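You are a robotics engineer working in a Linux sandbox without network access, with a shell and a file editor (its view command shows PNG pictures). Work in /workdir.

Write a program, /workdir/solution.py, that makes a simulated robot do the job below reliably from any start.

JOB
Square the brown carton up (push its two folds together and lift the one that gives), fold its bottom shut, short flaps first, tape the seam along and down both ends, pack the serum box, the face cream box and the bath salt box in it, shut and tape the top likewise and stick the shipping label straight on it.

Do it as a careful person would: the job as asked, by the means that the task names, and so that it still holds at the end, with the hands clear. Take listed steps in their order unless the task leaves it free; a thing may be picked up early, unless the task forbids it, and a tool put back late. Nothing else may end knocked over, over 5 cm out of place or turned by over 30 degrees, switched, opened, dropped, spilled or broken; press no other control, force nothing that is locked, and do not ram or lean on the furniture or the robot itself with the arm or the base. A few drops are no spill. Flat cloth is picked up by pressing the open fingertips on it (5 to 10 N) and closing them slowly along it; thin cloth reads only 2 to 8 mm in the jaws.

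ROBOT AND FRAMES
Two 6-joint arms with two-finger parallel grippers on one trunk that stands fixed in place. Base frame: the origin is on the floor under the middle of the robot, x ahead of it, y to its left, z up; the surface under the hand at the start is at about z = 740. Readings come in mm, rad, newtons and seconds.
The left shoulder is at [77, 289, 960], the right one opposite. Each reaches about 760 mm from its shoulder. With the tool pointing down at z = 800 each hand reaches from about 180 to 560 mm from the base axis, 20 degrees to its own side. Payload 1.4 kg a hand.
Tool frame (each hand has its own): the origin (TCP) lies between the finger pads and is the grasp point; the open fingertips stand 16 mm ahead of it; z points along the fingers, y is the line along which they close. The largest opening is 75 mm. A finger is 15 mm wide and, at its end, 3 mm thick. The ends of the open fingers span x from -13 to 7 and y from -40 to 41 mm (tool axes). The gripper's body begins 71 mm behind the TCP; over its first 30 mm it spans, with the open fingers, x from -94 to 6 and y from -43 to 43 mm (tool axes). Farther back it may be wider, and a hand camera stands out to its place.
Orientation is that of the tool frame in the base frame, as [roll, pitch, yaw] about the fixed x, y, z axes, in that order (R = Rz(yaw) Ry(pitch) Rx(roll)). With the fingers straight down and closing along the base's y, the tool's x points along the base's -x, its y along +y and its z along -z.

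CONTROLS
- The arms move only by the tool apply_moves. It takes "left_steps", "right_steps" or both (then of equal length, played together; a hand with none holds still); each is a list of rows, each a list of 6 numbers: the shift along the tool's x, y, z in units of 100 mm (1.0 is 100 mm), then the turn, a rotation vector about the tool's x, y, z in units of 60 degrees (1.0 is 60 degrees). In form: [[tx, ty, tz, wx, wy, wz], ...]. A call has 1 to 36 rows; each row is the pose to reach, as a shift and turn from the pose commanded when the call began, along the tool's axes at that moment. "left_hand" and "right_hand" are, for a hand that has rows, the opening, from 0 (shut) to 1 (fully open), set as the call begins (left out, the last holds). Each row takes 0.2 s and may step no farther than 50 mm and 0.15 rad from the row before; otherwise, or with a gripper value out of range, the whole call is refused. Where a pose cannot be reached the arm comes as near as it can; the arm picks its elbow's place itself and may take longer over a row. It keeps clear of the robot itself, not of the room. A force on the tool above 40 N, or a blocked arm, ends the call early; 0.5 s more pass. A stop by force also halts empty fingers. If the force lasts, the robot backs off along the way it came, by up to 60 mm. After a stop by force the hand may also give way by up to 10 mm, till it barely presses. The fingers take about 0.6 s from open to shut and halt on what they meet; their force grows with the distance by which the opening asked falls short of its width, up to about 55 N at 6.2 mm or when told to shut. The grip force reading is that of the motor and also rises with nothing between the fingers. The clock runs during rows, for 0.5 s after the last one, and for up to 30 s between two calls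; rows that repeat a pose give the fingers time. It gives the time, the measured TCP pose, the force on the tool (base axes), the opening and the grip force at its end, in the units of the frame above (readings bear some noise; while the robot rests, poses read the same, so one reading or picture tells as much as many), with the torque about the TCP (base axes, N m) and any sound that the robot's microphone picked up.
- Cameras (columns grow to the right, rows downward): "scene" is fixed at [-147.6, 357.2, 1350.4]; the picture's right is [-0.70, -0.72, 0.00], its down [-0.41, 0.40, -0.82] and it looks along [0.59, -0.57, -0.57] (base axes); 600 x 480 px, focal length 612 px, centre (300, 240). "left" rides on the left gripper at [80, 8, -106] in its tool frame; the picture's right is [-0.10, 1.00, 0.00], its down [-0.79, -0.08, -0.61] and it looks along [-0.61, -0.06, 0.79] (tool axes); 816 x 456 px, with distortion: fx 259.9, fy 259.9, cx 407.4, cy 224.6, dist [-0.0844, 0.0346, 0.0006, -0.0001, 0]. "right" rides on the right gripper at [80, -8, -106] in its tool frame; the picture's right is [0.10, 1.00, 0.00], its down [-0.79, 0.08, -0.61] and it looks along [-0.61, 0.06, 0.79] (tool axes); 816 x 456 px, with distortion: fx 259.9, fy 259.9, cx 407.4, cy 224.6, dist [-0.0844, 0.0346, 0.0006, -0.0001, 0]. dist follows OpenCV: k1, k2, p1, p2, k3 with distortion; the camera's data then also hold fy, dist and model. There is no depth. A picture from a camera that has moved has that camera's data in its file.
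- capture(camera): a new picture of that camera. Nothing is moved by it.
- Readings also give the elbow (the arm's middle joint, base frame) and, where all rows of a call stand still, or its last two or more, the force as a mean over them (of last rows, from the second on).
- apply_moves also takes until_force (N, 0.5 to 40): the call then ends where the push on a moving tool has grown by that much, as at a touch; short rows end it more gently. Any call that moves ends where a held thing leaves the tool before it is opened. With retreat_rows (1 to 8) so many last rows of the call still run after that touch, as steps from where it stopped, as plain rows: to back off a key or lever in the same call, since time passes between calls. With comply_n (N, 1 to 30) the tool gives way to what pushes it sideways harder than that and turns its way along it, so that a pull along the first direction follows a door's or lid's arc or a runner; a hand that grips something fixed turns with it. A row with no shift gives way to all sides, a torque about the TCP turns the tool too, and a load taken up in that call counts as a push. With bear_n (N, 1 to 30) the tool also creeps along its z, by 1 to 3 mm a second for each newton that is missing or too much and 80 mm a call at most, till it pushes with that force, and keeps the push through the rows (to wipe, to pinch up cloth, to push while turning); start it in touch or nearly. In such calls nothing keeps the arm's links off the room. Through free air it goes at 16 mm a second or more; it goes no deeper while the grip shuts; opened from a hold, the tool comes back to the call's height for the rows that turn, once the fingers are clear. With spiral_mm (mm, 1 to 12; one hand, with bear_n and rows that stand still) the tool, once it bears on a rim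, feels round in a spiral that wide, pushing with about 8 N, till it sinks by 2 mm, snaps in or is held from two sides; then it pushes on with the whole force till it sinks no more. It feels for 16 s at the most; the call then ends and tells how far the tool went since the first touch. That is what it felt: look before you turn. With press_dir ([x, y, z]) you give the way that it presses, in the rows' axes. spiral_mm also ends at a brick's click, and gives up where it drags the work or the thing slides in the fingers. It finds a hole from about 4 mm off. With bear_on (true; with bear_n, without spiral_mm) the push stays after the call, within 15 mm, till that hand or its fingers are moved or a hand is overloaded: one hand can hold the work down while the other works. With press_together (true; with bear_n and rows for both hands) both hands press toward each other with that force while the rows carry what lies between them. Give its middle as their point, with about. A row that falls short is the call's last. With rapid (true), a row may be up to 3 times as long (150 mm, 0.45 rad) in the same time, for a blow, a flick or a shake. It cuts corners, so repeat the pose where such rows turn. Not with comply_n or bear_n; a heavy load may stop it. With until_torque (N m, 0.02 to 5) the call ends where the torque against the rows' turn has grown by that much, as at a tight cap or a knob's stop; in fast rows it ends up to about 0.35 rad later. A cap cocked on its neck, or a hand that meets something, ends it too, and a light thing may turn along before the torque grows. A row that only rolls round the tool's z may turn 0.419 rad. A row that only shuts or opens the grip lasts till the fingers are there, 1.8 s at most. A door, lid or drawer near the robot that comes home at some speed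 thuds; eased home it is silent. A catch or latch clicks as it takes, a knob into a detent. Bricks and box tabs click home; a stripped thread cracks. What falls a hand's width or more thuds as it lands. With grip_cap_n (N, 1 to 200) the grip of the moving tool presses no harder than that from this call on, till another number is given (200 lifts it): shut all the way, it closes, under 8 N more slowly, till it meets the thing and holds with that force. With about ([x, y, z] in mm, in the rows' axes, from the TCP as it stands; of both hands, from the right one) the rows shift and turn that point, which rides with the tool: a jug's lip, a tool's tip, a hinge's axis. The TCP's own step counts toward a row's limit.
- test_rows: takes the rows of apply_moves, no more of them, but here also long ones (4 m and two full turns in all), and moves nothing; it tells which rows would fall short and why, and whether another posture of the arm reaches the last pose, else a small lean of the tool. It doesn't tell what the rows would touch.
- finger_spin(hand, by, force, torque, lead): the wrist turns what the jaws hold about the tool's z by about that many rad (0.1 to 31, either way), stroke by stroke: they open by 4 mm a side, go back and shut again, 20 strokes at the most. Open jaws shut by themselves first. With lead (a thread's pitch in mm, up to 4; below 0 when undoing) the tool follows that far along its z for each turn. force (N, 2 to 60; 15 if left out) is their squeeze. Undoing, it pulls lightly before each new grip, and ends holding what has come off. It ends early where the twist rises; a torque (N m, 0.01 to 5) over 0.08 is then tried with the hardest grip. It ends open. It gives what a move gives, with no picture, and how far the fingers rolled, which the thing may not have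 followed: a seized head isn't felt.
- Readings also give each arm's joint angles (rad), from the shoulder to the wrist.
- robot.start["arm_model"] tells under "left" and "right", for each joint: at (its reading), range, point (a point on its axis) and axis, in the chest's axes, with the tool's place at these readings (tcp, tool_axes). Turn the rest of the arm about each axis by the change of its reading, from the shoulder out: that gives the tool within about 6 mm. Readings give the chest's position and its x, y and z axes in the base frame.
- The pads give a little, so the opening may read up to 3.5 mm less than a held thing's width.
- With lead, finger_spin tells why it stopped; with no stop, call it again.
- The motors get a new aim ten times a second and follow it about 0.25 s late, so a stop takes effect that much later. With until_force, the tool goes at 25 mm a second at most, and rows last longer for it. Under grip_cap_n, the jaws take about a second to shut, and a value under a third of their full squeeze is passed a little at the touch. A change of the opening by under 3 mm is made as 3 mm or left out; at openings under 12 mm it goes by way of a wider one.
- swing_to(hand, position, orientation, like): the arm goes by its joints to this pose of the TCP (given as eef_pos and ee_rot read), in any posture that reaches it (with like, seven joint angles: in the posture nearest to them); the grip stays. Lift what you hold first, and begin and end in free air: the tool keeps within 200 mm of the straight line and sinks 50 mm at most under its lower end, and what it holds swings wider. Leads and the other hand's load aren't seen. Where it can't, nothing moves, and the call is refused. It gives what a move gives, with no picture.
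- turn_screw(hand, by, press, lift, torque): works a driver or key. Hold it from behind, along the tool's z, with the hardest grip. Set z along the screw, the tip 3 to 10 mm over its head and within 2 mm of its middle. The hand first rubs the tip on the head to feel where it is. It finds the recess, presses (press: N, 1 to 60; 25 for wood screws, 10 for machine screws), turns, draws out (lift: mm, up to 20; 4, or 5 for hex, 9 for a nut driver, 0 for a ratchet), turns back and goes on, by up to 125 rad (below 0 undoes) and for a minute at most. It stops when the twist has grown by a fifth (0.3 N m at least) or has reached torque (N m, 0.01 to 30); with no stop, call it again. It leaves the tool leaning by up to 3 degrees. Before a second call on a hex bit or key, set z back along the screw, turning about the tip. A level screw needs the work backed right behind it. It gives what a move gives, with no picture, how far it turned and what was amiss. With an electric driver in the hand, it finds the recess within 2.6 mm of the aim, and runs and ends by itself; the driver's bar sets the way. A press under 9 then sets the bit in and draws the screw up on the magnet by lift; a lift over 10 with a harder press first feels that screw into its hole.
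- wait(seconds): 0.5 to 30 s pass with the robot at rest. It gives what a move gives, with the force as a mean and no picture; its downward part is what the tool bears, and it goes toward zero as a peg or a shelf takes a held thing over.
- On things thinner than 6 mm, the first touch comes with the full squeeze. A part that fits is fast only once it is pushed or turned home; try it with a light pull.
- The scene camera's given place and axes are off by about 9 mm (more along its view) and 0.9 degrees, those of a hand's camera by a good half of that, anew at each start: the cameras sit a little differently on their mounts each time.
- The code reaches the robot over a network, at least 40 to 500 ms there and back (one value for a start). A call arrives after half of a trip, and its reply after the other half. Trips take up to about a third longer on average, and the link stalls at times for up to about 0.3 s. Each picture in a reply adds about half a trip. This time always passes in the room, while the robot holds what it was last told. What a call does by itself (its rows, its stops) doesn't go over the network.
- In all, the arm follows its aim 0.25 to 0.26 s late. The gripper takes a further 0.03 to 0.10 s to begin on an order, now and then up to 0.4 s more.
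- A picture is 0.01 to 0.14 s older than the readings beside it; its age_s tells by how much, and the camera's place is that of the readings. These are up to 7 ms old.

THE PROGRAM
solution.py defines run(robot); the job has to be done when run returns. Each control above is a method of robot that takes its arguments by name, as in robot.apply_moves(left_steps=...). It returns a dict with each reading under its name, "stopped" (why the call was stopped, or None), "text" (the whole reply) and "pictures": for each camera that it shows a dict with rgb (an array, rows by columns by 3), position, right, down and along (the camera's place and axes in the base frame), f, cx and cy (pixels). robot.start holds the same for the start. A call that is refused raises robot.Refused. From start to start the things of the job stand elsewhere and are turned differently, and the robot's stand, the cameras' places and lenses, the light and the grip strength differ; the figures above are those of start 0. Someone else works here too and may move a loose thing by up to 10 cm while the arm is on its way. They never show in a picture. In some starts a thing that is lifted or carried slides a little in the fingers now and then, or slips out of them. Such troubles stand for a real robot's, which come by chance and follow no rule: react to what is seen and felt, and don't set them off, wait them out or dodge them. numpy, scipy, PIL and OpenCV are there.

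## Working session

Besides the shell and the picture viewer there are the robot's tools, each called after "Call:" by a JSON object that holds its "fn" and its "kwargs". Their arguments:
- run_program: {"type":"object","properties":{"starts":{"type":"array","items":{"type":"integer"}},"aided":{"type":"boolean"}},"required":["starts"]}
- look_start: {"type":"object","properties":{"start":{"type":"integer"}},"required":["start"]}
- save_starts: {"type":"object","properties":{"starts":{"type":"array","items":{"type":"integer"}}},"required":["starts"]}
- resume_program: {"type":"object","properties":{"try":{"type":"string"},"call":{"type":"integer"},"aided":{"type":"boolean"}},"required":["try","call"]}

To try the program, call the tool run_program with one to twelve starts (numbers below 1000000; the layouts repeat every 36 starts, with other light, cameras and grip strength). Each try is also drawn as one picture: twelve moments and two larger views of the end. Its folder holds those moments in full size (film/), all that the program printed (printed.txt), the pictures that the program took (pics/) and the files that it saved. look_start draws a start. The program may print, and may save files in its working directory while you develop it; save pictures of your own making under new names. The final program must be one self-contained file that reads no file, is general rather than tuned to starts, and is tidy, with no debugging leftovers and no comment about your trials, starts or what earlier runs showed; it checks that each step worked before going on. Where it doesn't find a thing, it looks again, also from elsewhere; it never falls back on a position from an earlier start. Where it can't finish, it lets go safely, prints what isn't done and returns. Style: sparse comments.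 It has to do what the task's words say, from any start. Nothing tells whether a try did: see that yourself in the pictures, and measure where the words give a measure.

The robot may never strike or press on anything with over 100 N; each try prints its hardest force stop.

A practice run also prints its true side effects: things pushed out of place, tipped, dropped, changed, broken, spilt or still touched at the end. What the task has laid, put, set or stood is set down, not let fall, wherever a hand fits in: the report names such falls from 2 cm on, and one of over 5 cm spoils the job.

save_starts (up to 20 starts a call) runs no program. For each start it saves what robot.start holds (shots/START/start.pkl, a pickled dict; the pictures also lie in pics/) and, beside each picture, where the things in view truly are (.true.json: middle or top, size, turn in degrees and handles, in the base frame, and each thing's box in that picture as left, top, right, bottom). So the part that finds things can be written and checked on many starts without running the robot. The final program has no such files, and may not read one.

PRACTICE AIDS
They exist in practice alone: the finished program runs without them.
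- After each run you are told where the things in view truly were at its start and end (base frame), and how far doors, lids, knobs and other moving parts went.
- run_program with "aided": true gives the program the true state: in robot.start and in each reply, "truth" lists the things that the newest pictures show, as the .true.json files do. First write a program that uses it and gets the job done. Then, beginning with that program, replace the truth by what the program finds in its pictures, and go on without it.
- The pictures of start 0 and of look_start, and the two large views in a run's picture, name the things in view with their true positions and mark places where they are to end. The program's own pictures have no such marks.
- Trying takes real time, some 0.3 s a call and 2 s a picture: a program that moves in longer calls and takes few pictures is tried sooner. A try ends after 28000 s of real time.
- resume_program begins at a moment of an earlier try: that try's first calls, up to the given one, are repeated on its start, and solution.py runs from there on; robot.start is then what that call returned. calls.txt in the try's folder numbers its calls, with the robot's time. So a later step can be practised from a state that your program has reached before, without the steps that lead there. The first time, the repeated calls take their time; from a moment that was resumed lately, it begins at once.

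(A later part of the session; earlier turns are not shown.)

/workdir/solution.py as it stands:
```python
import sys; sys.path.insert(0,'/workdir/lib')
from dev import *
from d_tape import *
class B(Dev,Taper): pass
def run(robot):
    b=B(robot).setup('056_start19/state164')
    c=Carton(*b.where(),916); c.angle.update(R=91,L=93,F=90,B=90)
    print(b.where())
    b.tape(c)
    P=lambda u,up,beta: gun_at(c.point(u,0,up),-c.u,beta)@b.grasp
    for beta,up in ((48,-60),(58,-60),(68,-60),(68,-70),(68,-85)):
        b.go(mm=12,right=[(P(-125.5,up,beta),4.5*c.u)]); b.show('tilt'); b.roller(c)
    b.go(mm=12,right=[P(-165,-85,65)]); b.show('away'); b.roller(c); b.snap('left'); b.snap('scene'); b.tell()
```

```bash
cd /workdir; cat lib/a_geom.py lib/b_motion.py
```

```text
import itertools

import cv2
import numpy as np
from scipy.optimize import least_squares
from scipy.spatial.transform import Rotation

HANDS = ("left", "right")
OTHER = {"left": "right", "right": "left"}
SIDE = {"left": 1.0, "right": -1.0}
X, Y, Z = np.eye(3)
TABLE = 740.0


# ---------------------------------------------------------------- geometry

def unit(v):
    v = np.asarray(v, float)
    return v / np.linalg.norm(v, axis=-1, keepdims=True)


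def dot(a, b):
    return (a * b).sum(-1)


def rot(axis, deg):
    v = unit(axis) * np.radians(np.asarray(deg, float))[..., None]
    return Rotation.from_rotvec(v.reshape(-1, 3)).as_matrix().reshape(v.shape[:-1] + (3, 3))


def rotvec(R):
    return Rotation.from_matrix(R.reshape(-1, 3, 3)).as_rotvec().reshape(R.shape[:-1])


def pose(p=(0, 0, 0), R=np.eye(3)):
    p, R = np.asarray(p, float), np.asarray(R, float)
    T = np.zeros(np.broadcast_shapes(p.shape[:-1], R.shape[:-2]) + (4, 4))
    T[..., :3, :3], T[..., :3, 3], T[..., 3, 3] = R, p, 1.0
    return T


def inv(T):
    return np.linalg.inv(T)


def put(T, pts):
    return np.asarray(pts, float) @ T[:3, :3].T + T[:3, 3]


def spun(R, v):
    return (R[..., :3, :3] @ np.asarray(v, float)[..., None])[..., 0]


def frame(z, x):
    """Axes with the given z, and x as near to the given one as can be."""
    z = unit(z)
    x = unit(x - z * dot(np.asarray(x, float), z)[..., None])
    z = np.broadcast_to(z, x.shape)
    return np.stack([x, np.cross(z, x), z], -1)


def heading(deg):
    a = np.radians(deg)
    return np.stack([np.cos(a), np.sin(a), 0.0 * a], -1)


def bearing(v):
    return float(np.degrees(np.arctan2(v[1], v[0])))


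def wrap(deg, period=360.0):
    return (deg + period / 2) % period - period / 2


def shifted(T, d):
    return pose(T[..., :3, 3] + d, T[..., :3, :3])


def blend(A, B, s):
    R = A[:3, :3] @ Rotation.from_rotvec(s * rotvec(A[:3, :3].T @ B[:3, :3])).as_matrix()
    return pose(A[:3, 3] + s * (B[:3, 3] - A[:3, 3]), R)


def apart(A, B):
    """Distance and angle between poses."""
    cos = ((A[..., :3, :3] * B[..., :3, :3]).sum((-1, -2)) - 1) / 2
    return np.linalg.norm(B[..., :3, 3] - A[..., :3, 3], axis=-1), np.arccos(np.clip(cos, -1, 1))


def orientations(axis, upto, step=12, rolls=20):
    """Tool orientations whose fingers lie within upto degrees of axis."""
    F = frame(axis, np.array([-1.0, 0.013, -0.7]))
    zs = [F[:, 2]]
    for t in np.radians(np.arange(step, upto + 1, step)):
        a = np.linspace(0, 2 * np.pi, max(4, int(2 * np.pi * np.sin(t) / np.radians(step))), endpoint=False)
        zs += list(np.c_[np.sin(t) * np.cos(a), np.sin(t) * np.sin(a), np.full(len(a), np.cos(t))] @ F.T)
    return (frame(np.array(zs), F[:, 0] + 0.01)[:, None] @ rot(Z, np.arange(0, 360, rolls))).reshape(-1, 3, 3)


# ---------------------------------------------------------------- the arm

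Q_LO = np.array([-2.583, -1.536, 0.035, -1.536, 0.035, -2.059])
Q_HI = np.array([3.019, 2.059, 3.054, 1.536, 3.107, 2.059])
UPPER, FORE, FORE_BEND = 264.0, float(np.hypot(245.0, 60.0)), float(np.arctan2(60.0, 245.0))
WRIST, HAND_LEN, HAND_OFF = 74.0, 166.3, 44.0
TIP = np.array([1.0, 0.0, 16.0])
TIP_CORNERS = np.array([[x, y, 16.0] for x in (7, -5) for y in (2, -2)])


def root(hand):
    return np.array([60.0, 300.0 * SIDE[hand], 960.0])


def links(hand, q):
    """Points on the six joint axes, the axes, and the tool's pose."""
    s = SIDE[hand]
    q1, q2, q3, q4, q5, q6 = (np.asarray(q)[..., i, None] for i in range(6))
    e = np.cos(q1) * X - s * np.sin(q1) * Y
    n = np.cos(q1) * Y + s * np.sin(q1) * X
    along = lambda a: np.sin(a) * e + np.cos(a) * Z
    shoulder = root(hand) + 20.0 * e
    elbow = shoulder + UPPER * along(q2)
    wrist = elbow + FORE * along(q2 + q3 - FORE_BEND)
    d = along(q2 + q3 + q4)
    centre = wrist + WRIST * d
    b = s * (q5 - np.pi / 2)
    z, y0 = np.cos(b) * d + np.sin(b) * n, np.cos(b) * n - np.sin(b) * d
    k = np.cross(n, d)
    x = np.cos(q6) * k - s * np.sin(q6) * y0
    T = pose(centre + HAND_LEN * z + HAND_OFF * x, np.stack([x, np.cross(z, x), z], -1))
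    points = np.stack([root(hand) + 0 * e, shoulder, elbow, wrist, centre, centre], -2)
    return points, np.stack([-s * Z + 0 * e, n, n, n, -s * k, -s * z], -2), T


def fk(hand, q):
    return links(hand, q)[2]


def ik(hand, T):
    """Joint angles for a tool pose, and the reach to spare in units of 100 mm."""
    s = SIDE[hand]
    x, z = T[..., :3, 0], T[..., :3, 2]
    v = T[..., :3, 3] - HAND_LEN * z - HAND_OFF * x - root(hand)
    yaw = np.arctan2(v[..., 1], v[..., 0])
    e, n = heading(np.degrees(yaw)), heading(np.degrees(yaw) + 90)
    b = np.arcsin(np.clip(dot(z, n), -1, 1))
    a4 = np.arctan2(dot(z, e), z[..., 2]) % (2 * np.pi)
    d = np.sin(a4)[..., None] * e + np.cos(a4)[..., None] * Z
    r, h = dot(v, e) - 20.0 - WRIST * np.sin(a4), v[..., 2] - WRIST * np.cos(a4)
    reach = np.hypot(r, h)
    bend = np.arccos(np.clip((reach ** 2 - UPPER ** 2 - FORE ** 2) / (2 * UPPER * FORE), -1, 1))
    q2 = np.arctan2(r, h) - np.arctan2(FORE * np.sin(bend), UPPER + FORE * np.cos(bend))
    q3 = bend + FORE_BEND
    y0 = np.cos(b)[..., None] * n - np.sin(b)[..., None] * d
    roll = np.arctan2(dot(x, y0), dot(x, np.cross(y0, z)))
    return np.stack([-s * yaw, q2, q3, a4 - q2 - q3, np.pi / 2 + s * b, -s * roll], -1), (UPPER + FORE - 4.0 - reach) / 100.0


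def hand_balls(opening):
    """Spheres (x, y, z, radius) round the hand in its tool frame; the first four are the fingertips."""
    finger = [(7, 2, 16), (-5, 2, 16), (7, 6, -10), (-22, 6, -10), (8, 15, -32), (-42, 15, -28), (-66, 20, -39),
              (-92, 24, -45), (8, 25, -60), (-42, 25, -60), (-92, 24, -65)]
    balls = [(x, s * (opening / 2 + y), z, 0) for x, y, z in finger for s in (-1, 1)]
    balls += [(x, y, -85, 15) for x in (-8, -44, -80) for y in (-32, 0, 32)]
    balls += [(-44, 0, -120, 36), (-44, 0, -166, 46), (85, 0, -122, 24), (50, 0, -125, 9), (20, 0, -125, 9)]
    return np.array(balls, float)


def box(p, R, half):
    return pose(p, R), np.asarray(half, float)


def box_gap(balls, T, half):
    d = np.abs((balls[..., :3] - T[:3, 3].astype(np.float32)) @ T[:3, :3].astype(np.float32)) - half.astype(np.float32)
    out = np.maximum(d, 0)
    return np.sqrt(np.einsum("...i,...i", out, out)) + np.minimum(np.maximum(np.maximum(d[..., 0], d[..., 1]), d[..., 2]), 0) - balls[..., 3]


def clearance(balls, boxes):
    gap = np.full(balls.shape[:-2], 200.0)
    for T, half in boxes:
        gap = np.minimum(gap, box_gap(balls, T, half).min(-1))
    return gap


def ball_gap(A, B):
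    a, b = A[..., :3] - np.float32([400, 0, 900]), B[..., :3] - np.float32([400, 0, 900])
    d2 = dot(a, a)[..., :, None] + dot(b, b)[..., None, :] - 2 * a @ np.swapaxes(b, -1, -2)
    return (np.sqrt(np.maximum(d2, 0)) - A[..., :, None, 3] - B[..., None, :, 3]).min((-1, -2))


TRUNK = [box([0, 0, 700], np.eye(3), [135, 360, 200])] + [box([60, y, 950], np.eye(3), [60, 60, 60]) for y in (-300, 300)]
TOP = [box([600, 0, TABLE - 50], np.eye(3), [450, 1200, 50])]
from a_geom import *


# ---------------------------------------------------------------- moving

STIFFNESS = np.array([80.0, 80, 80, 10, 10, 10])
STICTION = np.array([.005, .012, .011, .010, .008, .007])
NO_FORCE = np.zeros(3)


class Failed(Exception):
    pass


class Arm:
    """One arm: its calibration, what it was told, and what it holds."""

    def __init__(self, hand):
        self.hand = hand
        self.base, self.offset, self.mount = np.eye(4), np.zeros(6), np.eye(4)
        self.q = self.read = self.command = self.aim = None
        self.opening = self.width = 75.0
        self.push, self.play = NO_FORCE, np.zeros(6)
        self.release()

    lever = NO_FORCE

    def hold(self, balls, weight=0.0, centre=NO_FORCE, lever=NO_FORCE):
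        self.held, self.weight, self.centre, self.lever = balls, weight, centre, lever

    def release(self):
        self.hold(np.zeros((0, 4)))

    def tool(self, q):
        return self.base @ fk(self.hand, q + self.offset)

    @property
    def at(self):
        return self.tool(self.q)

    @property
    def goal(self):
        return self.tool(self.aim)

    def solve(self, T):
        """Joint readings for a true tool pose, and their least distance to a limit."""
        q, spare = ik(self.hand, inv(self.base) @ T)
        q = q - self.offset
        return q, np.minimum(np.minimum(q - Q_LO, Q_HI - q).min(-1), 3 * spare)

    def balls(self, q, opening=None, held=True):
        """Spheres round the hand, what it holds and, last of all, five along the forearm."""
        points, _, T = links(self.hand, q + self.offset)
        B = hand_balls(self.width if opening is None else opening)
        B = np.r_[B, self.held] if held else B
        k = np.linspace(0, 1, 5)[:, None]
        P = np.concatenate([B[:, :3] @ np.swapaxes(T[..., :3, :3], -1, -2) + T[..., None, :3, 3],
                            points[..., 3:4, :] * (1 - k) + points[..., 2:3, :] * k], -2)
        radii = np.broadcast_to(np.r_[B[:, 3], 46, 38, 38, 45, 55][:, None], P.shape[:-1] + (1,))
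        return np.concatenate([put(self.base, P), radii], -1).astype(np.float32)

    def lag(self, q, force):
        """How far the soft joints give under a force of the tool and the weight that it carries."""
        points, axes, T = links(self.hand, q)
        torque = np.cross(axes, (put(T, self.lever) - points) / 1000) @ force
        return (torque + self.weight * np.cross(axes, (put(T, self.centre) - points) / 1000)[:, 2]) / STIFFNESS

    def order(self, q, force):
        self.play = np.clip(self.play + 1.5 * (q - self.aim), -STICTION, STICTION)
        self.aim, self.push = q, force
        return fk(self.hand, np.clip(q + self.play + self.lag(q, force), Q_LO + .01, Q_HI - .01))

    def exerted(self):
        """The force of the tool, by how far the joints trail their command."""
        idle = self.lag(self.q, NO_FORCE)
        J = np.array([self.lag(self.q, e) - idle for e in np.eye(3)]).T
        return np.linalg.lstsq(J, ik(self.hand, self.command)[0] - self.q - self.play - idle, rcond=None)[0]


class Mover:
    def __init__(self, robot):
        self.robot = robot
        self.arms = {h: Arm(h) for h in HANDS}
        self.left, self.right = self.arms["left"], self.arms["right"]
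        self.rng = np.random.default_rng(0)
        self.note(robot.start)
        for arm in self.arms.values():
            arm.command, arm.aim = arm.read, arm.q

    def note(self, reply):
        for h, arm in self.arms.items():
            if h + "_eef_pos" in reply:
                arm.read = pose(reply[h + "_eef_pos"], Rotation.from_euler("xyz", reply[h + "_ee_rot"]).as_matrix())
                arm.q, arm.opening = np.delete(reply[h + "_joint angles"], 2), reply[h + "_opening"]
        return reply

    def call(self, name, **args):
        return self.note(getattr(self.robot, name)(**args))

    def play(self, paths, grips=None, hold=0, fast=False, **options):
        """Runs lists of (joint readings, force) as rows. False if the robot cut them short."""
        grips = grips or {}
        paths = {h: paths.get(h) or [(self.arms[h].aim, self.arms[h].push)] for h in {*paths, *grips}}
        count = max(map(len, paths.values())) + hold
        raw = {h: [self.arms[h].command] + [self.arms[h].order(*p[min(i, len(p) - 1)]) for i in range(count)]
               for h, p in paths.items()}
        limit = np.array([49.0, 0.148]) * (3 if fast else 1)
        rows = {h: [] for h in raw}
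        for i in range(count):
            parts = int(max(np.max(apart(p[i], p[i + 1]) / limit) for p in raw.values())) + 1
            for h, p in raw.items():
                rows[h] += [blend(p[i], p[i + 1], (j + 1) / parts) for j in range(parts)]
        if fast:
            options["rapid"] = True
        for first in range(0, len(next(iter(rows.values()))), 36):
            args = dict(options)
            for h, p in rows.items():
                arm, part = self.arms[h], p[first:first + 36]
                D = inv(arm.command) @ np.array(part)
                args[h + "_steps"] = np.c_[D[:, :3, 3] / 100, rotvec(D[:, :3, :3]) / (np.pi / 3)].tolist()
                arm.command = part[-1]
                if h in grips and not first:
                    args[h + "_hand"], arm.width = grips[h] / 75.0, grips[h]
            reply = self.call("apply_moves", **args)
            if reply["stopped"] or "out of reach" in reply["text"]:
                for arm in map(self.arms.get, rows):
                    arm.command, arm.aim, arm.push, arm.play = arm.read, arm.q, NO_FORCE, np.zeros(6)
                return False
        return True

    def go(self, mm=35.0, rad=0.12, rows=1, grips=None, hold=0, options=None, **goals):
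        """Straight moves, in step for both hands, through lists of poses or of (pose, force)."""
        legs = {}
        for h, G in goals.items():
            G = [g if isinstance(g, tuple) else (g, NO_FORCE) for g in (G if isinstance(G, list) else [G])]
            legs[h] = [(self.arms[h].goal, self.arms[h].push)] + G
        paths = {h: [] for h in legs}
        for i in range(max(map(len, legs.values()), default=1) - 1):
            moving = {h: L[i:i + 2] for h, L in legs.items() if i + 1 < len(L)}
            n = max([rows] + [int(np.ceil(np.max(apart(a[0], b[0]) / np.array([mm, rad])))) for a, b in moving.values()])
            for h, ((A, f), (B, g)) in moving.items():
                for s in np.arange(1, n + 1) / n:
                    paths[h].append((self.arms[h].solve(blend(A, B, s))[0], f + (g - f) * s))
        return self.play(paths, grips, hold, **(options or {}))

    def curve(self, arm, goal, boxes, other, opening, margin=25.0):
        """A joint-space curve to goal that keeps off the boxes and the other arm, and how badly it fails to."""
        s = np.linspace(0, 1, 25)[:, None]
        line, bows = arm.aim + s * (goal - arm.aim), np.c_[3 * s * (1 - s) ** 2, 3 * s * s * (1 - s)]

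        def gaps(Q):
            B = arm.balls(Q, opening)
            gap = np.minimum(clearance(B, boxes), clearance(B[..., :-3, :], TRUNK))
            return B, gap if other is None else np.minimum(gap, ball_gap(B, other) - 12)

        ends, end_gaps = gaps(line[[0, -1]])

        def cost(bend):
            Q = np.clip(line + bows @ bend, np.minimum(Q_LO + .05, line), np.maximum(Q_HI - .05, line))
            Q[..., 2] = np.maximum(Q[..., 2], np.minimum(0.55, line[:, 2]))
            B, gap = gaps(Q)
            away = [np.linalg.norm(B[..., ::6, :3] - e[::6, :3], axis=-1).min(-1) for e in ends]
            need = np.minimum(margin, np.minimum(end_gaps[0] + 0.15 * away[0], end_gaps[1] + 0.15 * away[1]) - 2)
            T = fk(arm.hand, Q)
            mm, rad = apart(T[..., 1:, :, :], T[..., :-1, :, :])
            short = np.maximum(need - gap, 0)
            return np.maximum(mm / 45, rad / 0.14).sum(-1) + short.sum(-1) + 2 * short.max(-1), short.max(-1), Q

        best = [c[0] for c in cost(np.zeros((1, 2, 6)))]
        for attempt in range(4):
            if best[1] < 4 + 2 * attempt:
                break
            mean, spread = np.zeros((2, 6)), np.full((2, 6), 0.3 + 0.15 * attempt)
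            for _ in range(7):
                bend = mean + spread * self.rng.standard_normal((40, 2, 6))
                bend[0] = mean
                total, short, Q = cost(bend)
                elite = np.argsort(total)[:6]
                mean, spread = bend[elite].mean(0), 0.5 * spread + 0.4 * bend[elite].std(0)
                if total[elite[0]] < best[0]:
                    best = [total[elite[0]], short[elite[0]], Q[elite[0]]]
        return best[2], best[1]

    def travel(self, boxes, grips=None, speed=1.0, **goals):
        """Free moves round the obstacles, of both hands at once where they can pass each other."""
        grips = grips or {}
        wide = {h: max(arm.width, grips.get(h, 0)) for h, arm in self.arms.items()}
        goal = {h: self.arms[h].solve(T)[0] for h, T in goals.items()}
        shape = lambda h, q: self.arms[h].balls(q, wide[h])
        if len(goal) == 2:
            plan = {h: self.curve(self.arms[h], goal[h], boxes, None, wide[h]) for h in HANDS}
            gap = ball_gap(*(shape(h, plan[h][0]) for h in HANDS))
            if gap.min() < min(35, gap[0] - 2, gap[-1] - 2):
                first = max(HANDS, key=lambda h: ball_gap(shape(h, plan[h][0]), shape(OTHER[h], self.arms[OTHER[h]].aim)).min())
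                return all(self.travel(boxes, {k: v for k, v in grips.items() if k == h}, speed, **{h: goals[h]})
                           for h in (first, OTHER[first]))
        else:
            plan = {h: self.curve(self.arms[h], goal[h], boxes, shape(OTHER[h], self.arms[OTHER[h]].aim), wide[h]) for h in goal}
        if max(short for _, short in plan.values()) > 18:
            raise Failed("no free way for the arm")
        steps = [apart(T[1:], T[:-1]) for T in (fk(h, Q) for h, (Q, _) in plan.items())]
        time = np.r_[0, np.cumsum(np.max([np.maximum(mm / 45, rad / 0.135) for mm, rad in steps], 0) / speed + 1e-6)]
        when = np.linspace(0, time[-1], int(time[-1]) + 2)[1:]
        paths = {h: [(q, NO_FORCE) for q in np.array([np.interp(when, time, c) for c in Q.T]).T] for h, (Q, _) in plan.items()}
        return self.play(paths, grips, fast=speed > 1)
```

```bash
cd /workdir; cat lib/c_flaps.py lib/d_tape.py
```

```text
from b_motion import *


# ---------------------------------------------------------------- the carton

OPPOSITE = dict(L="R", R="L", F="B", B="F")
FOLDER = dict(L="left", B="left", R="right", F="right")


class Carton:
    """The carton standing on the table. Its upper flaps are L, R (short) and F, B (long); 0 is upright, 90 shut."""

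    def __init__(self, centre, yaw, rim):
        self.centre, self.yaw, self.rim = np.array(centre[:2], float), yaw, rim
        self.angle = dict.fromkeys("LRFB", 0.0)

    @property
    def u(self):
        return heading(self.yaw)

    @property
    def v(self):
        return heading(self.yaw + 90)

    def point(self, u, v, up=0.0):
        return np.r_[self.centre, self.rim + up] + u * self.u + v * self.v

    def hinge(self, name):
        """Middle of the hinge, the way out, and half the hinge's length."""
        out, far, half = dict(L=(-self.u, 111.5, 73), R=(self.u, 111.5, 73), F=(-self.v, 76.5, 110), B=(self.v, 76.5, 110))[name]
        return self.point(0, 0) + far * out, out, half

    def flap_axes(self, name, angle):
        """Direction from the hinge to the free edge, and the outer normal."""
        out, a = self.hinge(name)[1], np.radians(np.asarray(angle, float))[..., None]
        return np.cos(a) * Z - np.sin(a) * out, np.cos(a) * out + np.sin(a) * Z

    def flap(self, name, angle=None):
        at, _, half = self.hinge(name)
        d, n = self.flap_axes(name, self.angle[name] if angle is None else angle)
        return box(at + 37.5 * d, frame(n, d), [37.5, half, 2])

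    def wall(self, name):
        at, out, half = self.hinge(name)
        height = (self.rim - TABLE) / 2
        return box(at - height * Z, frame(out, Z), [height, half + 2, 2])

    def parts(self, but=""):
        return [self.wall(k) for k in "LRFB" if k.lower() not in but] + [self.flap(k) for k in "LRFB" if k not in but]

    def bulk(self):
        top = self.rim + 75 * max(np.cos(np.radians(min(self.angle[k], 90))) for k in "LRFB")
        return [box(np.r_[self.centre, (top + TABLE) / 2], rot(Z, self.yaw), [113.5, 78.5, (top - TABLE) / 2])] + \
            [self.flap(k) for k in "LRFB" if self.angle[k] < -4]


def crease_moment(angle, half):
    """About what a flap takes to bend, in N mm."""
    return half * np.interp(angle, [0, 16, 50, 120], [0, 2.1, 3.0, 3.4])


class Ways:
    """Candidate tool paths (candidates x keys) of one arm, scored by their worst margin; 1 is ample."""

    def __init__(self, arm, T, opening=0.0, held=True):
        q, room = arm.solve(T)
        keep = np.argsort(-room.min(1))[:max(int((room.min(1) > 0.08).sum()), 10)]
        self.arm, self.T, self.index = arm, T[keep], keep
        self.balls = arm.balls(q[keep], opening, held)
        self.margins = {"reach": room[keep].min(1) / 0.25, "trunk": clearance(self.balls[..., :-3, :], TRUNK).min(1) / 25}
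        self.bonus = -0.12 * np.abs(q[keep, 0] - arm.aim).max(-1)

    def clear(self, name, boxes, mm, keys=slice(None), first=0):
        self.margins[name] = clearance(self.balls[:, keys, first:], boxes).min(1) / mm
        return self.prune()

    def slope(self, touched, keys, give=0.0):
        """The fingers have to stand off what their tips touch."""
        far = np.minimum(np.linalg.norm(hand_balls(0)[4:, :3] - TIP, axis=1), 70)
        gaps = [box_gap(self.balls[:, k, 4:4 + len(far)], *b) / far for k, b in zip(keys, touched)]
        self.margins["slope"] = (np.min(gaps, (0, 2)) + give) / 0.25
        return self.prune()

    def score(self):
        M = np.array(list(self.margins.values()))
        return np.minimum(M.min(0), 1.3) + 0.2 * np.minimum(M, 2).mean(0) + self.bonus

    def prune(self, count=600):
        keep = np.argsort(-self.score())[:count]
        self.T, self.balls, self.index, self.bonus = self.T[keep], self.balls[keep], self.index[keep], self.bonus[keep]
        self.margins = {k: m[keep] for k, m in self.margins.items()}
        return self

    def margin(self, i=0):
        return min(m[i] for m in self.margins.values())


def best_pair(a, b, keys=(-1,)):
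    """The best two ways of the two arms that keep apart."""
    ia, ib = (np.unique(np.geomspace(1, len(w.T), 36).astype(int) - 1) for w in (a, b))
    A, B = (w.balls[i][:, [min(k, w.T.shape[1] - 1) for k in keys], ::2] for w, i in ((a, ia), (b, ib)))
    gap = np.array([ball_gap(one, B).min(1) for one in A])
    sa, sb = a.score()[ia][:, None], b.score()[ib][None]
    i, j = np.unravel_index(np.argmax(np.minimum(np.minimum(sa, sb), (gap - 15) / 22) + 0.3 * (sa + sb)), gap.shape)
    if DEBUG: print('   pair gap', gap[i, j].round(), [{k: round(float(m[n]), 1) for k, m in w.margins.items()} for w, n in ((a, ia[i]), (b, ib[j]))])
    return a.T[ia[i]], b.T[ib[j]]

DEBUG = True
POINTING = orientations(-Z, 96)


def fingertip_paths(points, normals, turns=None, facing=0.15):
    """Poses of shut fingers whose tips touch a surface at the points, in all orientations that face it."""
    R = POINTING[:, None] if turns is None else (turns[:, None] @ POINTING[None, :, None]).reshape(-1, len(points), 3, 3)
    R = np.broadcast_to(R, (len(R), len(points), 3, 3))
    R = R[(dot(R[..., 2], normals) < -facing).all(1)]
    tips = TIP_CORNERS @ np.swapaxes(R, -1, -2)
    middle = tips.mean(2)
    sunk = dot(tips, normals[:, None]).min(-1) - dot(middle, normals)
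    return pose(points - middle - sunk[..., None] * normals, R)


class Folder(Mover):
    things = {}

    def room(self, *but):
        return TOP + [b for name, b in self.things.items() if name not in but]

    def spread(self, carton, angle=-28.0):
        """Bends both long flaps outward, so that the short ones pass between them."""
        ways, angles = {}, np.array([0.0, 0.0, angle])
        for name in "BF":
            at, out, _ = carton.hinge(name)
            d, n = carton.flap_axes(name, angles)
            T = fingertip_paths(at + 56 * d - 2 * n, -n, facing=-0.25)
            T[:, 0, :3, 3] += 36 * Z - 18 * out
            w = Ways(self.arms[FOLDER[name]], T).slope([carton.flap(name, a) for a in angles[1:]], (1, 2), 0.3)
            ways[name] = w.clear("carton", carton.parts(name), 15).clear("room", self.room(), 25)
        paths = dict(zip("BF", best_pair(ways["B"], ways["F"], (0, 1))))
        self.travel(self.room() + carton.bulk(), dict.fromkeys(HANDS, 0), **{FOLDER[k]: T[0] for k, T in paths.items()})
        out = {k: carton.hinge(k)[1] for k in paths}
        self.go(mm=14, hold=3, **{FOLDER[k]: [shifted(T[0], -36 * Z), T[1], (T[2], 4.5 * out[k])] for k, T in paths.items()})
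        self.show('spread')
        self.go(**{FOLDER[k]: [shifted(T[1], -10 * out[k]), T[0]] for k, T in paths.items()})
        carton.angle.update(F=0.3 * angle, B=0.3 * angle)

    def bend(self, carton, paths, angles, force, step, mm=14.0):
        """Bends two opposite flaps along paths, in steps that take up what the soft arms lag."""
        now, force = dict.fromkeys(paths, angles[0]), dict.fromkeys(paths, force)
        normal = lambda k, angle: carton.flap_axes(k, angle)[1]
        for _ in range(12):
            least = min(now.values())
            if least > angles[-1] - 6:
                return
            target = min(least + step(least), angles[-1])
            at = np.interp(target, angles, np.arange(len(angles)) - 1e-6)
            aims = {k: blend(T[int(at)], T[int(at) + 1], at % 1) for k, T in paths.items()}
            self.go(mm=mm, **{FOLDER[k]: (T, -force[k] * normal(k, (target + now[k]) / 2)) for k, T in aims.items()})
            for k, T in aims.items():
                arm = self.arms[FOLDER[k]]
                now[k] = target - np.degrees((put(arm.at, TIP) - put(T, TIP)) @ normal(k, target) / 60)
                force[k] = np.clip(-arm.exerted() @ normal(k, now[k]) + 0.5, 3, 11)
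            self.show(f"{target:.0f} "+str({k:(round(now[k]),round(float(force[k]),1)) for k in now}))
        raise Failed("the flaps do not bend")

    def fold_long(self, carton):
        """Both hands crease the long flaps together, so that their pushes balance."""
        angles = np.array([-3.0, 15, 30, 45, 65, 88])
        aside = dict(B=[-22, -22, -22, -22, -25, -30], F=[-16, -16, -16, -16, -13, -8])
        ways = {}
        for name in "BF":
            at, out, _ = carton.hinge(name)
            d, n = carton.flap_axes(name, angles)
            turns = rot(np.cross(out, Z), np.array([0.1, 0.25, 0.4])[:, None] * (angles - angles[-1]))
            w = Ways(self.arms[FOLDER[name]], fingertip_paths(at + np.outer(aside[name], carton.u) + 61 * d + 2 * n, n, turns, 0.05))
            w.bonus -= 0.6 * np.maximum(-w.T[:, 1, :3, 2] @ out - 0.45, 0)
            w.slope([carton.flap(name, a) for a in angles], range(len(angles)))
            ways[name] = w.clear("carton", carton.parts("BF"), 12, first=4).clear("room", self.room(), 25, [0, -1])
        paths = dict(zip("BF", best_pair(ways["B"], ways["F"], (-3, -1))))
        self.travel(self.room() + carton.bulk(), dict.fromkeys(HANDS, 0),
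                    **{FOLDER[k]: shifted(T[0], 30 * carton.hinge(k)[1]) for k, T in paths.items()})
        self.go(mm=14, **{FOLDER[k]: T[0] for k, T in paths.items()})
        self.bend(carton, paths, angles, 4.5, lambda a: 16 + max(a - 35, 0) / 2)
        self.go(**{FOLDER[k]: [T[4], T[3], shifted(T[2], 35 * Z)] for k, T in paths.items()})
        carton.angle.update(F=45.0, B=45.0)

    def fold_short(self, carton):
        """Each open hand bends a short flap in with its inner finger, then pinches it toward its wall."""
        angles = np.array([0.0, 25, 50, 75, 100, 128])
        grid = np.array(list(itertools.product((0, 12, 24, 36), (0, 8, 16), (-12, -6, 0, 6, 12), (-14, 0, 14), (-34, -24))), float)
        first, final, pitch, twist, aside = grid.T
        ways, push = {}, {}
        for name in "LR":
            at, out, _ = carton.hinge(name)
            d, n = carton.flap_axes(name, angles)
            lean = first[:, None] + (final - first)[:, None] * angles / angles[-1]
            R = rot(Z, twist)[:, None] @ rot(np.cross(Z, out), lean) @ rot(out, pitch)[:, None] @ frame(-Z, -carton.v)
            outward = np.sign(R[0, 0, :, 1] @ out)
            tips = np.tile(at + 58 * d + 3.5 * n, (len(grid), 1, 1))
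            tips[:, -1] = at - 18 * out - 45 * Z - 29 * outward * R[:, -1, :, 1]
            T = pose(tips + aside[:, None, None] * carton.v - R @ (TIP - 39 * outward * Y), R)
            w = Ways(self.arms[FOLDER[name]], T, 75)
            w.bonus -= 0.01 * (np.abs(twist) + final)[w.index]
            ways[name] = w.clear("flaps", [carton.flap(k, -12) for k in "FB"], 14).clear("room", self.room(), 25, [0, -1])
            push[name] = -n * np.interp(angles, [0, 25, 128], [0, 3.2, 4.5])[:, None]
        paths = dict(zip("LR", best_pair(ways["L"], ways["R"], (-3, -2))))
        away = {k: carton.flap_axes(k, angles[0])[1] for k in paths}
        self.travel(self.room() + carton.bulk(), dict.fromkeys(HANDS, 75), **{FOLDER[k]: shifted(T[0], 22 * away[k]) for k, T in paths.items()})
        self.go(mm=12, **{FOLDER[k]: list(zip(T, push[k])) for k, T in paths.items()})
        self.show('in'); self.snap('right'); self.tell()
        self.go(grips=dict.fromkeys(HANDS, 20), hold=6, options=dict(grip_cap_n=200), **{FOLDER[k]: (T[-1], -3 * Z) for k, T in paths.items()})
        self.show('pinched'); self.snap('right'); self.tell()
        self.go(grips=dict.fromkeys(HANDS, 75), **{FOLDER[k]: [T[-1], T[-1], T[-1], T[-2], shifted(T[1], 40 * Z)] for k, T in paths.items()})
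        carton.angle.update(L=91.0, R=91.0)
from c_flaps import *


# ---------------------------------------------------------------- the tape gun

ROLLER, ROLLER_RADIUS = np.array([141.5, -50.5, 29.0]), 12.0
GUN_BALLS = np.array([[141.5, -50.5, 29, 24], [118, -26, 29, 26], [36.5, 9, 29, 56], [-45, -17, 29, 21], [-90, -17, 29, 21], [-138, -17, 29, 21]])


def gun_grasp(flipped, along=-55.0, tilt=15.0):
    R = rot(Y, -tilt) @ frame(-Z, -X)
    return pose([along, -17, 22], R @ rot(Z, 180 * flipped))


def gun_at(roller, way, pitch):
    """The gun's pose with its handle raised by pitch degrees from the way that it travels."""
    b = np.radians(np.asarray(pitch, float))[..., None]
    R = frame(np.cross(Z, way), -np.cos(b) * way - np.sin(b) * Z)
    return pose(roller - R @ ROLLER, R)


class Taper(Folder):
    def take_gun(self, gun, grasp):
        T = gun @ grasp
        self.travel(self.room() + self.extra, dict(right=62), right=shifted(T, -75 * T[:3, 2]))
        self.go(mm=25, right=T)
        self.go(grips=dict(right=0), hold=3, options=dict(grip_cap_n=200))
        self.grasp = grasp
        D = inv(grasp)
        self.right.hold(np.c_[put(D, GUN_BALLS[:, :3]), GUN_BALLS[:, 3]], 5.0, put(D, [10, 0, 25]), put(D, ROLLER))
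        self.go(mm=25, right=shifted(T, 90 * Z))

    def gun_balls(self, poses):
        return self.right.balls(self.right.solve(np.array(poses))[0])

    def hold_shut(self, carton, run):
        """The left hand presses both long flaps down, a finger on each, clear of the gun's run."""
        grid = np.array(list(itertools.product((1, -1), (20, 30, 40, 50), (-6, 0, 6), (-12, 0, 12))), float)
        flip, lean, side, twist = grid.T
        R = rot(Z, twist) @ rot(-carton.v, lean) @ rot(carton.u, side) @ frame(-Z, flip[:, None] * carton.u)
        w = Ways(self.left, pose(carton.point(-68, 0) + np.array([62, 5])[:, None] * Z - (R @ TIP)[:, None], R[:, None]), 30)
        w.bonus -= (0.04 * np.abs(side) + 0.02 * np.abs(twist) + 0.01 * lean)[w.index]
        w.margins["gun"] = np.min([ball_gap(w.balls[:, 1], one) for one in self.gun_balls(run)], 0) / 45
        above, down = w.clear("room", self.room(), 25).T[0]
        if DEBUG: print('   hold', grid[w.index[0]], {k: round(float(m[0]), 1) for k, m in w.margins.items()})
        self.travel(self.room() + carton.bulk(), dict(left=72), left=above)
        self.go(mm=10, left=[(blend(above, down, 0.4), -4 * Z), (down, -12 * Z)])
        self.go(grips=dict(left=26), hold=2, left=(down, -14 * Z))
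        carton.angle.update(F=90.0, B=90.0)

    def beside(self, carton, run):
        """Where the left hand can press on the far flap while the gun passes through the poses of run."""
        T = np.concatenate([fingertip_paths(carton.point(u, 57, 3)[None], Z[None], facing=0.6) for u in (-75, -45, -15)])
        w = Ways(self.left, T)
        w.margins["gun"] = np.min([ball_gap(w.balls[:, 0], one) for one in self.gun_balls(run)], 0) / 32
        w.bonus += -0.5 * w.T[:, 0, 2, 2] - 0.3 * apart(w.T[:, 0], self.left.goal)[1]
        w.slope([carton.flap("B")], [0]).clear("room", self.room(), 25)
        if DEBUG: print('   beside', {k: round(float(m[0]), 1) for k, m in w.margins.items()}, (np.c_[carton.u, carton.v, Z].T @ np.c_[w.T[0, 0, :3, 2], w.T[0, 0, :3, 3] - carton.point(0, 0)]).round(2).tolist())
        return w.T[0, 0]

    def tape_run(self, carton, grasp):
        """The roller's way (along the carton, height over the rim, pitch, push along, push down) in three legs."""
        legs = [[(160, -58, 85, 0, 0), (130, -58, 85, 0, 0), (125.5, -58, 85, -5, 0), (125.5, -58, 85, -5, 0), (125.5, -5, 85, -4.5, -1),
                 (124, 9, 85, -3, -1.5), (119, 18, 85, -1, -1), (106, 18, 85, -0.5, 0), (100, 15, 85, -0.5, 5), (45, 15, 88, -0.5, 8)],
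                [(-30, 15, 70, 0, 8), (-100, 15, 42, 0, 7), (-114, 14, 40, 0.5, 4), (-123, 7, 38, 2.5, 1.5), (-125.5, -6, 36, 4.5, 0),
                 (-125.5, -60, 36, 4.5, 0)]]
        return [[(gun_at(carton.point(u, 0, up), -carton.u, pitch) @ grasp, along * carton.u - down * Z) for u, up, pitch, along, down in leg]
                for leg in legs]

    def tape(self, carton):
        first, second = self.tape_run(carton, self.grasp)
        self.travel(self.room() + carton.bulk(), right=first[0][0]); self.roller(carton)
        for part in (first[1:4], first[4:5], first[5:7], first[7:9], first[9:]):
            self.go(mm=10, right=part); self.show('first'); self.roller(carton)
        press = self.beside(carton, [T for T, _ in first[-1:] + second] + [gun_at(carton.point(-125.5, 0, -60), -carton.u, 65) @ self.grasp])
        T = self.left.goal
        self.go(mm=10, left=[T, shifted(T, 22 * Z)])
        self.go(grips=dict(left=0), left=shifted(press, 22 * Z))
        self.go(mm=10, rows=2, left=[press, (press, -12 * Z)]); self.show('beside'); self.snap('scene'); self.tell()
        self.go(mm=10, right=second[:2]); self.show('top'); self.roller(carton)
        self.go(mm=10, right=second[2:5]); self.show('corner'); self.roller(carton)
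        self.go(mm=10, right=second[5:]); self.show('down'); self.roller(carton); self.snap('scene'); self.tell()
```

```bash
cd /workdir; cat lib/dev.py; cat /tmp/d.py; cat w/last.sh; cat w/mont.py
```

```text
"""Development-only helpers: fixed calibration, state saving, printing."""
import sys, pickle, time
sys.path.insert(0,'/workdir/w'); sys.path.insert(0,'/workdir/src')
from b_motion import *
class Dev:
    def setup(self,state=None,old=False):
        import cal19
        self.n=0; self.truth={t['name']:t for t in self.robot.start.get('truth',[])}
        if state and not old:
            d=pickle.load(open('/workdir/runs/'+state+'.pkl','rb')); self.__dict__.update(d); return self
        for h,a in self.arms.items(): a.base,a.offset,a.mount=cal19.BASE[h],cal19.OFF[h],cal19.MNT[h]
        if state:
            s=pickle.load(open('/workdir/runs/'+state+'.pkl','rb')); self.n=s['n']; self.note(s['last']); self.t=s['last']['t']
            for h,a in self.arms.items():
                a.command,a.aim,a.play,a.push=s['cmd'][h],a.solve(s['goal'][h])[0],s['play'][h],s['load'][h][:3]; a.width=a.opening
                a.weight,a.centre=s['carry'][h]
        return self
    def call(self,name,**args):
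        r=super().call(name,**args); self.n+=1; self.t=r.get('t')
        if r.get('truth'): self.truth={t['name']:t for t in r['truth']}
        extra=[l for l in r['text'].split('\n') if l and not l.startswith(('left_','right_','chest','t:')) and 'allow a turn' not in l and name!='capture']
        if r['stopped'] or extra: print('   #',self.n,r['stopped'],[e[:200] for e in extra])
        self.force={h:np.array(r.get(h+'_mean force',r.get(h+'_contact_force',[0,0,0]))) for h in HANDS}
        self.save(); return r
    def play(self,*a,**k):
        r=super().play(*a,**k); self.save(); return r
    def save(self):
        pickle.dump({k:v for k,v in self.__dict__.items() if k not in('robot',)},open(f'state{self.n}.pkl','wb'))
    def snap(self,cam):
        r=self.call('capture',camera=cam); pickle.dump(dict(r=r,q={h:a.q for h,a in self.arms.items()}),open(f'log{self.n}.pkl','wb')); return r['pictures'][cam]
    def show(self,tag=''):
        s=f'[{self.n}] t={self.t} {tag}'
        for h,a in self.arms.items():
            s+=f' | {h[0]} p={np.round(a.at[:3,3]).astype(int).tolist()} e={np.round(a.at[:3,3]-a.goal[:3,3]).astype(int).tolist()}/{np.degrees(apart(a.at,a.goal)[1]):.0f} W={np.round(a.exerted()).astype(int).tolist()} o={a.opening}'
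        print(s.replace(', ',','))
    def tell(self):
        s=''
        for k,t in sorted(self.truth.items()):
            if 'now' in t: s+=''.join(w[0] for w in k.split()[2:])+f"={t['now']:.0f} "
            elif k in('brown carton','red tape gun'): s+=f"{k.split()[-1]} {[int(x) for x in t['centre']]} yaw {t['yaw']:.0f} tilt {t['tilt']} "
        print('    ',s)
    def roller(s,c):
        d=put(s.right.at,s.right.lever)-c.point(0,0); G=s.right.at@inv(s.grasp); print('     roller u,v,up',round(d@c.u),round(d@c.v),round(d[2]),'beta',round(np.degrees(np.arctan2(-G[2,0],G[:3,0]@c.u))))
    def swing(s,h,T):
        a=s.arms[h]; q=a.solve(T)[0]; C=fk(h,q)
        s.call('swing_to',hand=h,position=C[:3,3].tolist(),orientation=Rotation.from_matrix(C[:3,:3]).as_euler('xyz').tolist())
        a.command,a.aim,a.push,a.play=C,q,NO_FORCE,np.zeros(6); s.save()
    def where(self):
        if 'brown carton inside' in self.truth: t=self.truth['brown carton inside']; return np.array(t['top'][:2],float),t['yaw']
        t=self.truth['brown carton']; return (np.array(t['centre'])+76.5*heading(t['yaw']+90))[:2],t['yaw']
class Stub:
    """kinematic stand-in for dry runs"""
    def __init__(s):
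        s.start=pickle.load(open('/workdir/shots/19/start.pkl','rb')); s.rows=0
class Dry(Dev):
    """no robot: arms arrive where they're told"""
    rows=0
    def call(self,name,**args):
        if name=='apply_moves':
            k=max(len(v) for kk,v in args.items() if kk.endswith('_steps')); self.rows+=k; self.t=round((self.t or 0)+k*.2+.9,1); self.n+=1
            for a in self.arms.values(): a.q=a.aim
        return {'stopped':None,'text':'','pictures':{c:None for c in('left','right','scene')}}
    def save(self): pass
    def snap(self,cam): pass
    def tell(self): pass
import sys; sys.path.insert(0,'/workdir')
import solution as S
from solution import *
class D(Dry,*B.__bases__[1:]): pass
S.B=D; t=time.time(); run(Stub()); print(time.time()-t)
#!/bin/bash
# montage of the newest run's pictures: last.sh cols scale [count] [pattern]
d=$(ls -d /workdir/runs/* | tail -1); echo $d
python3 /workdir/w/mont.py /workdir/w/a.png $1 $2 $(ls $d/pics/*${4}.png | grep -v '/000_' | tail -${3:-12})
import sys, numpy as np, cv2
def mont(files, cols, out, scale=1.0, labels=None):
    ims=[cv2.imread(f) if isinstance(f,str) else f for f in files]
    ims=[cv2.resize(i,None,fx=scale,fy=scale,interpolation=cv2.INTER_AREA if scale<1 else cv2.INTER_CUBIC) for i in ims]
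    h=max(i.shape[0] for i in ims); w=max(i.shape[1] for i in ims)
    rows=(len(ims)+cols-1)//cols
    M=np.zeros((rows*h,cols*w,3),np.uint8)
    for k,i in enumerate(ims):
        r,c=divmod(k,cols); M[r*h:r*h+i.shape[0],c*w:c*w+i.shape[1]]=i
        if labels: cv2.putText(M,str(labels[k]),(c*w+4,r*h+18),0,0.6,(0,255,0),2)
    cv2.imwrite(out,M)
if __name__=='__main__':
    out=sys.argv[1]; cols=int(sys.argv[2]); sc=float(sys.argv[3]); fs=sys.argv[4:]
    mont(fs,cols,out,sc,[f.split('/')[-1].split('.')[0] for f in fs])
```

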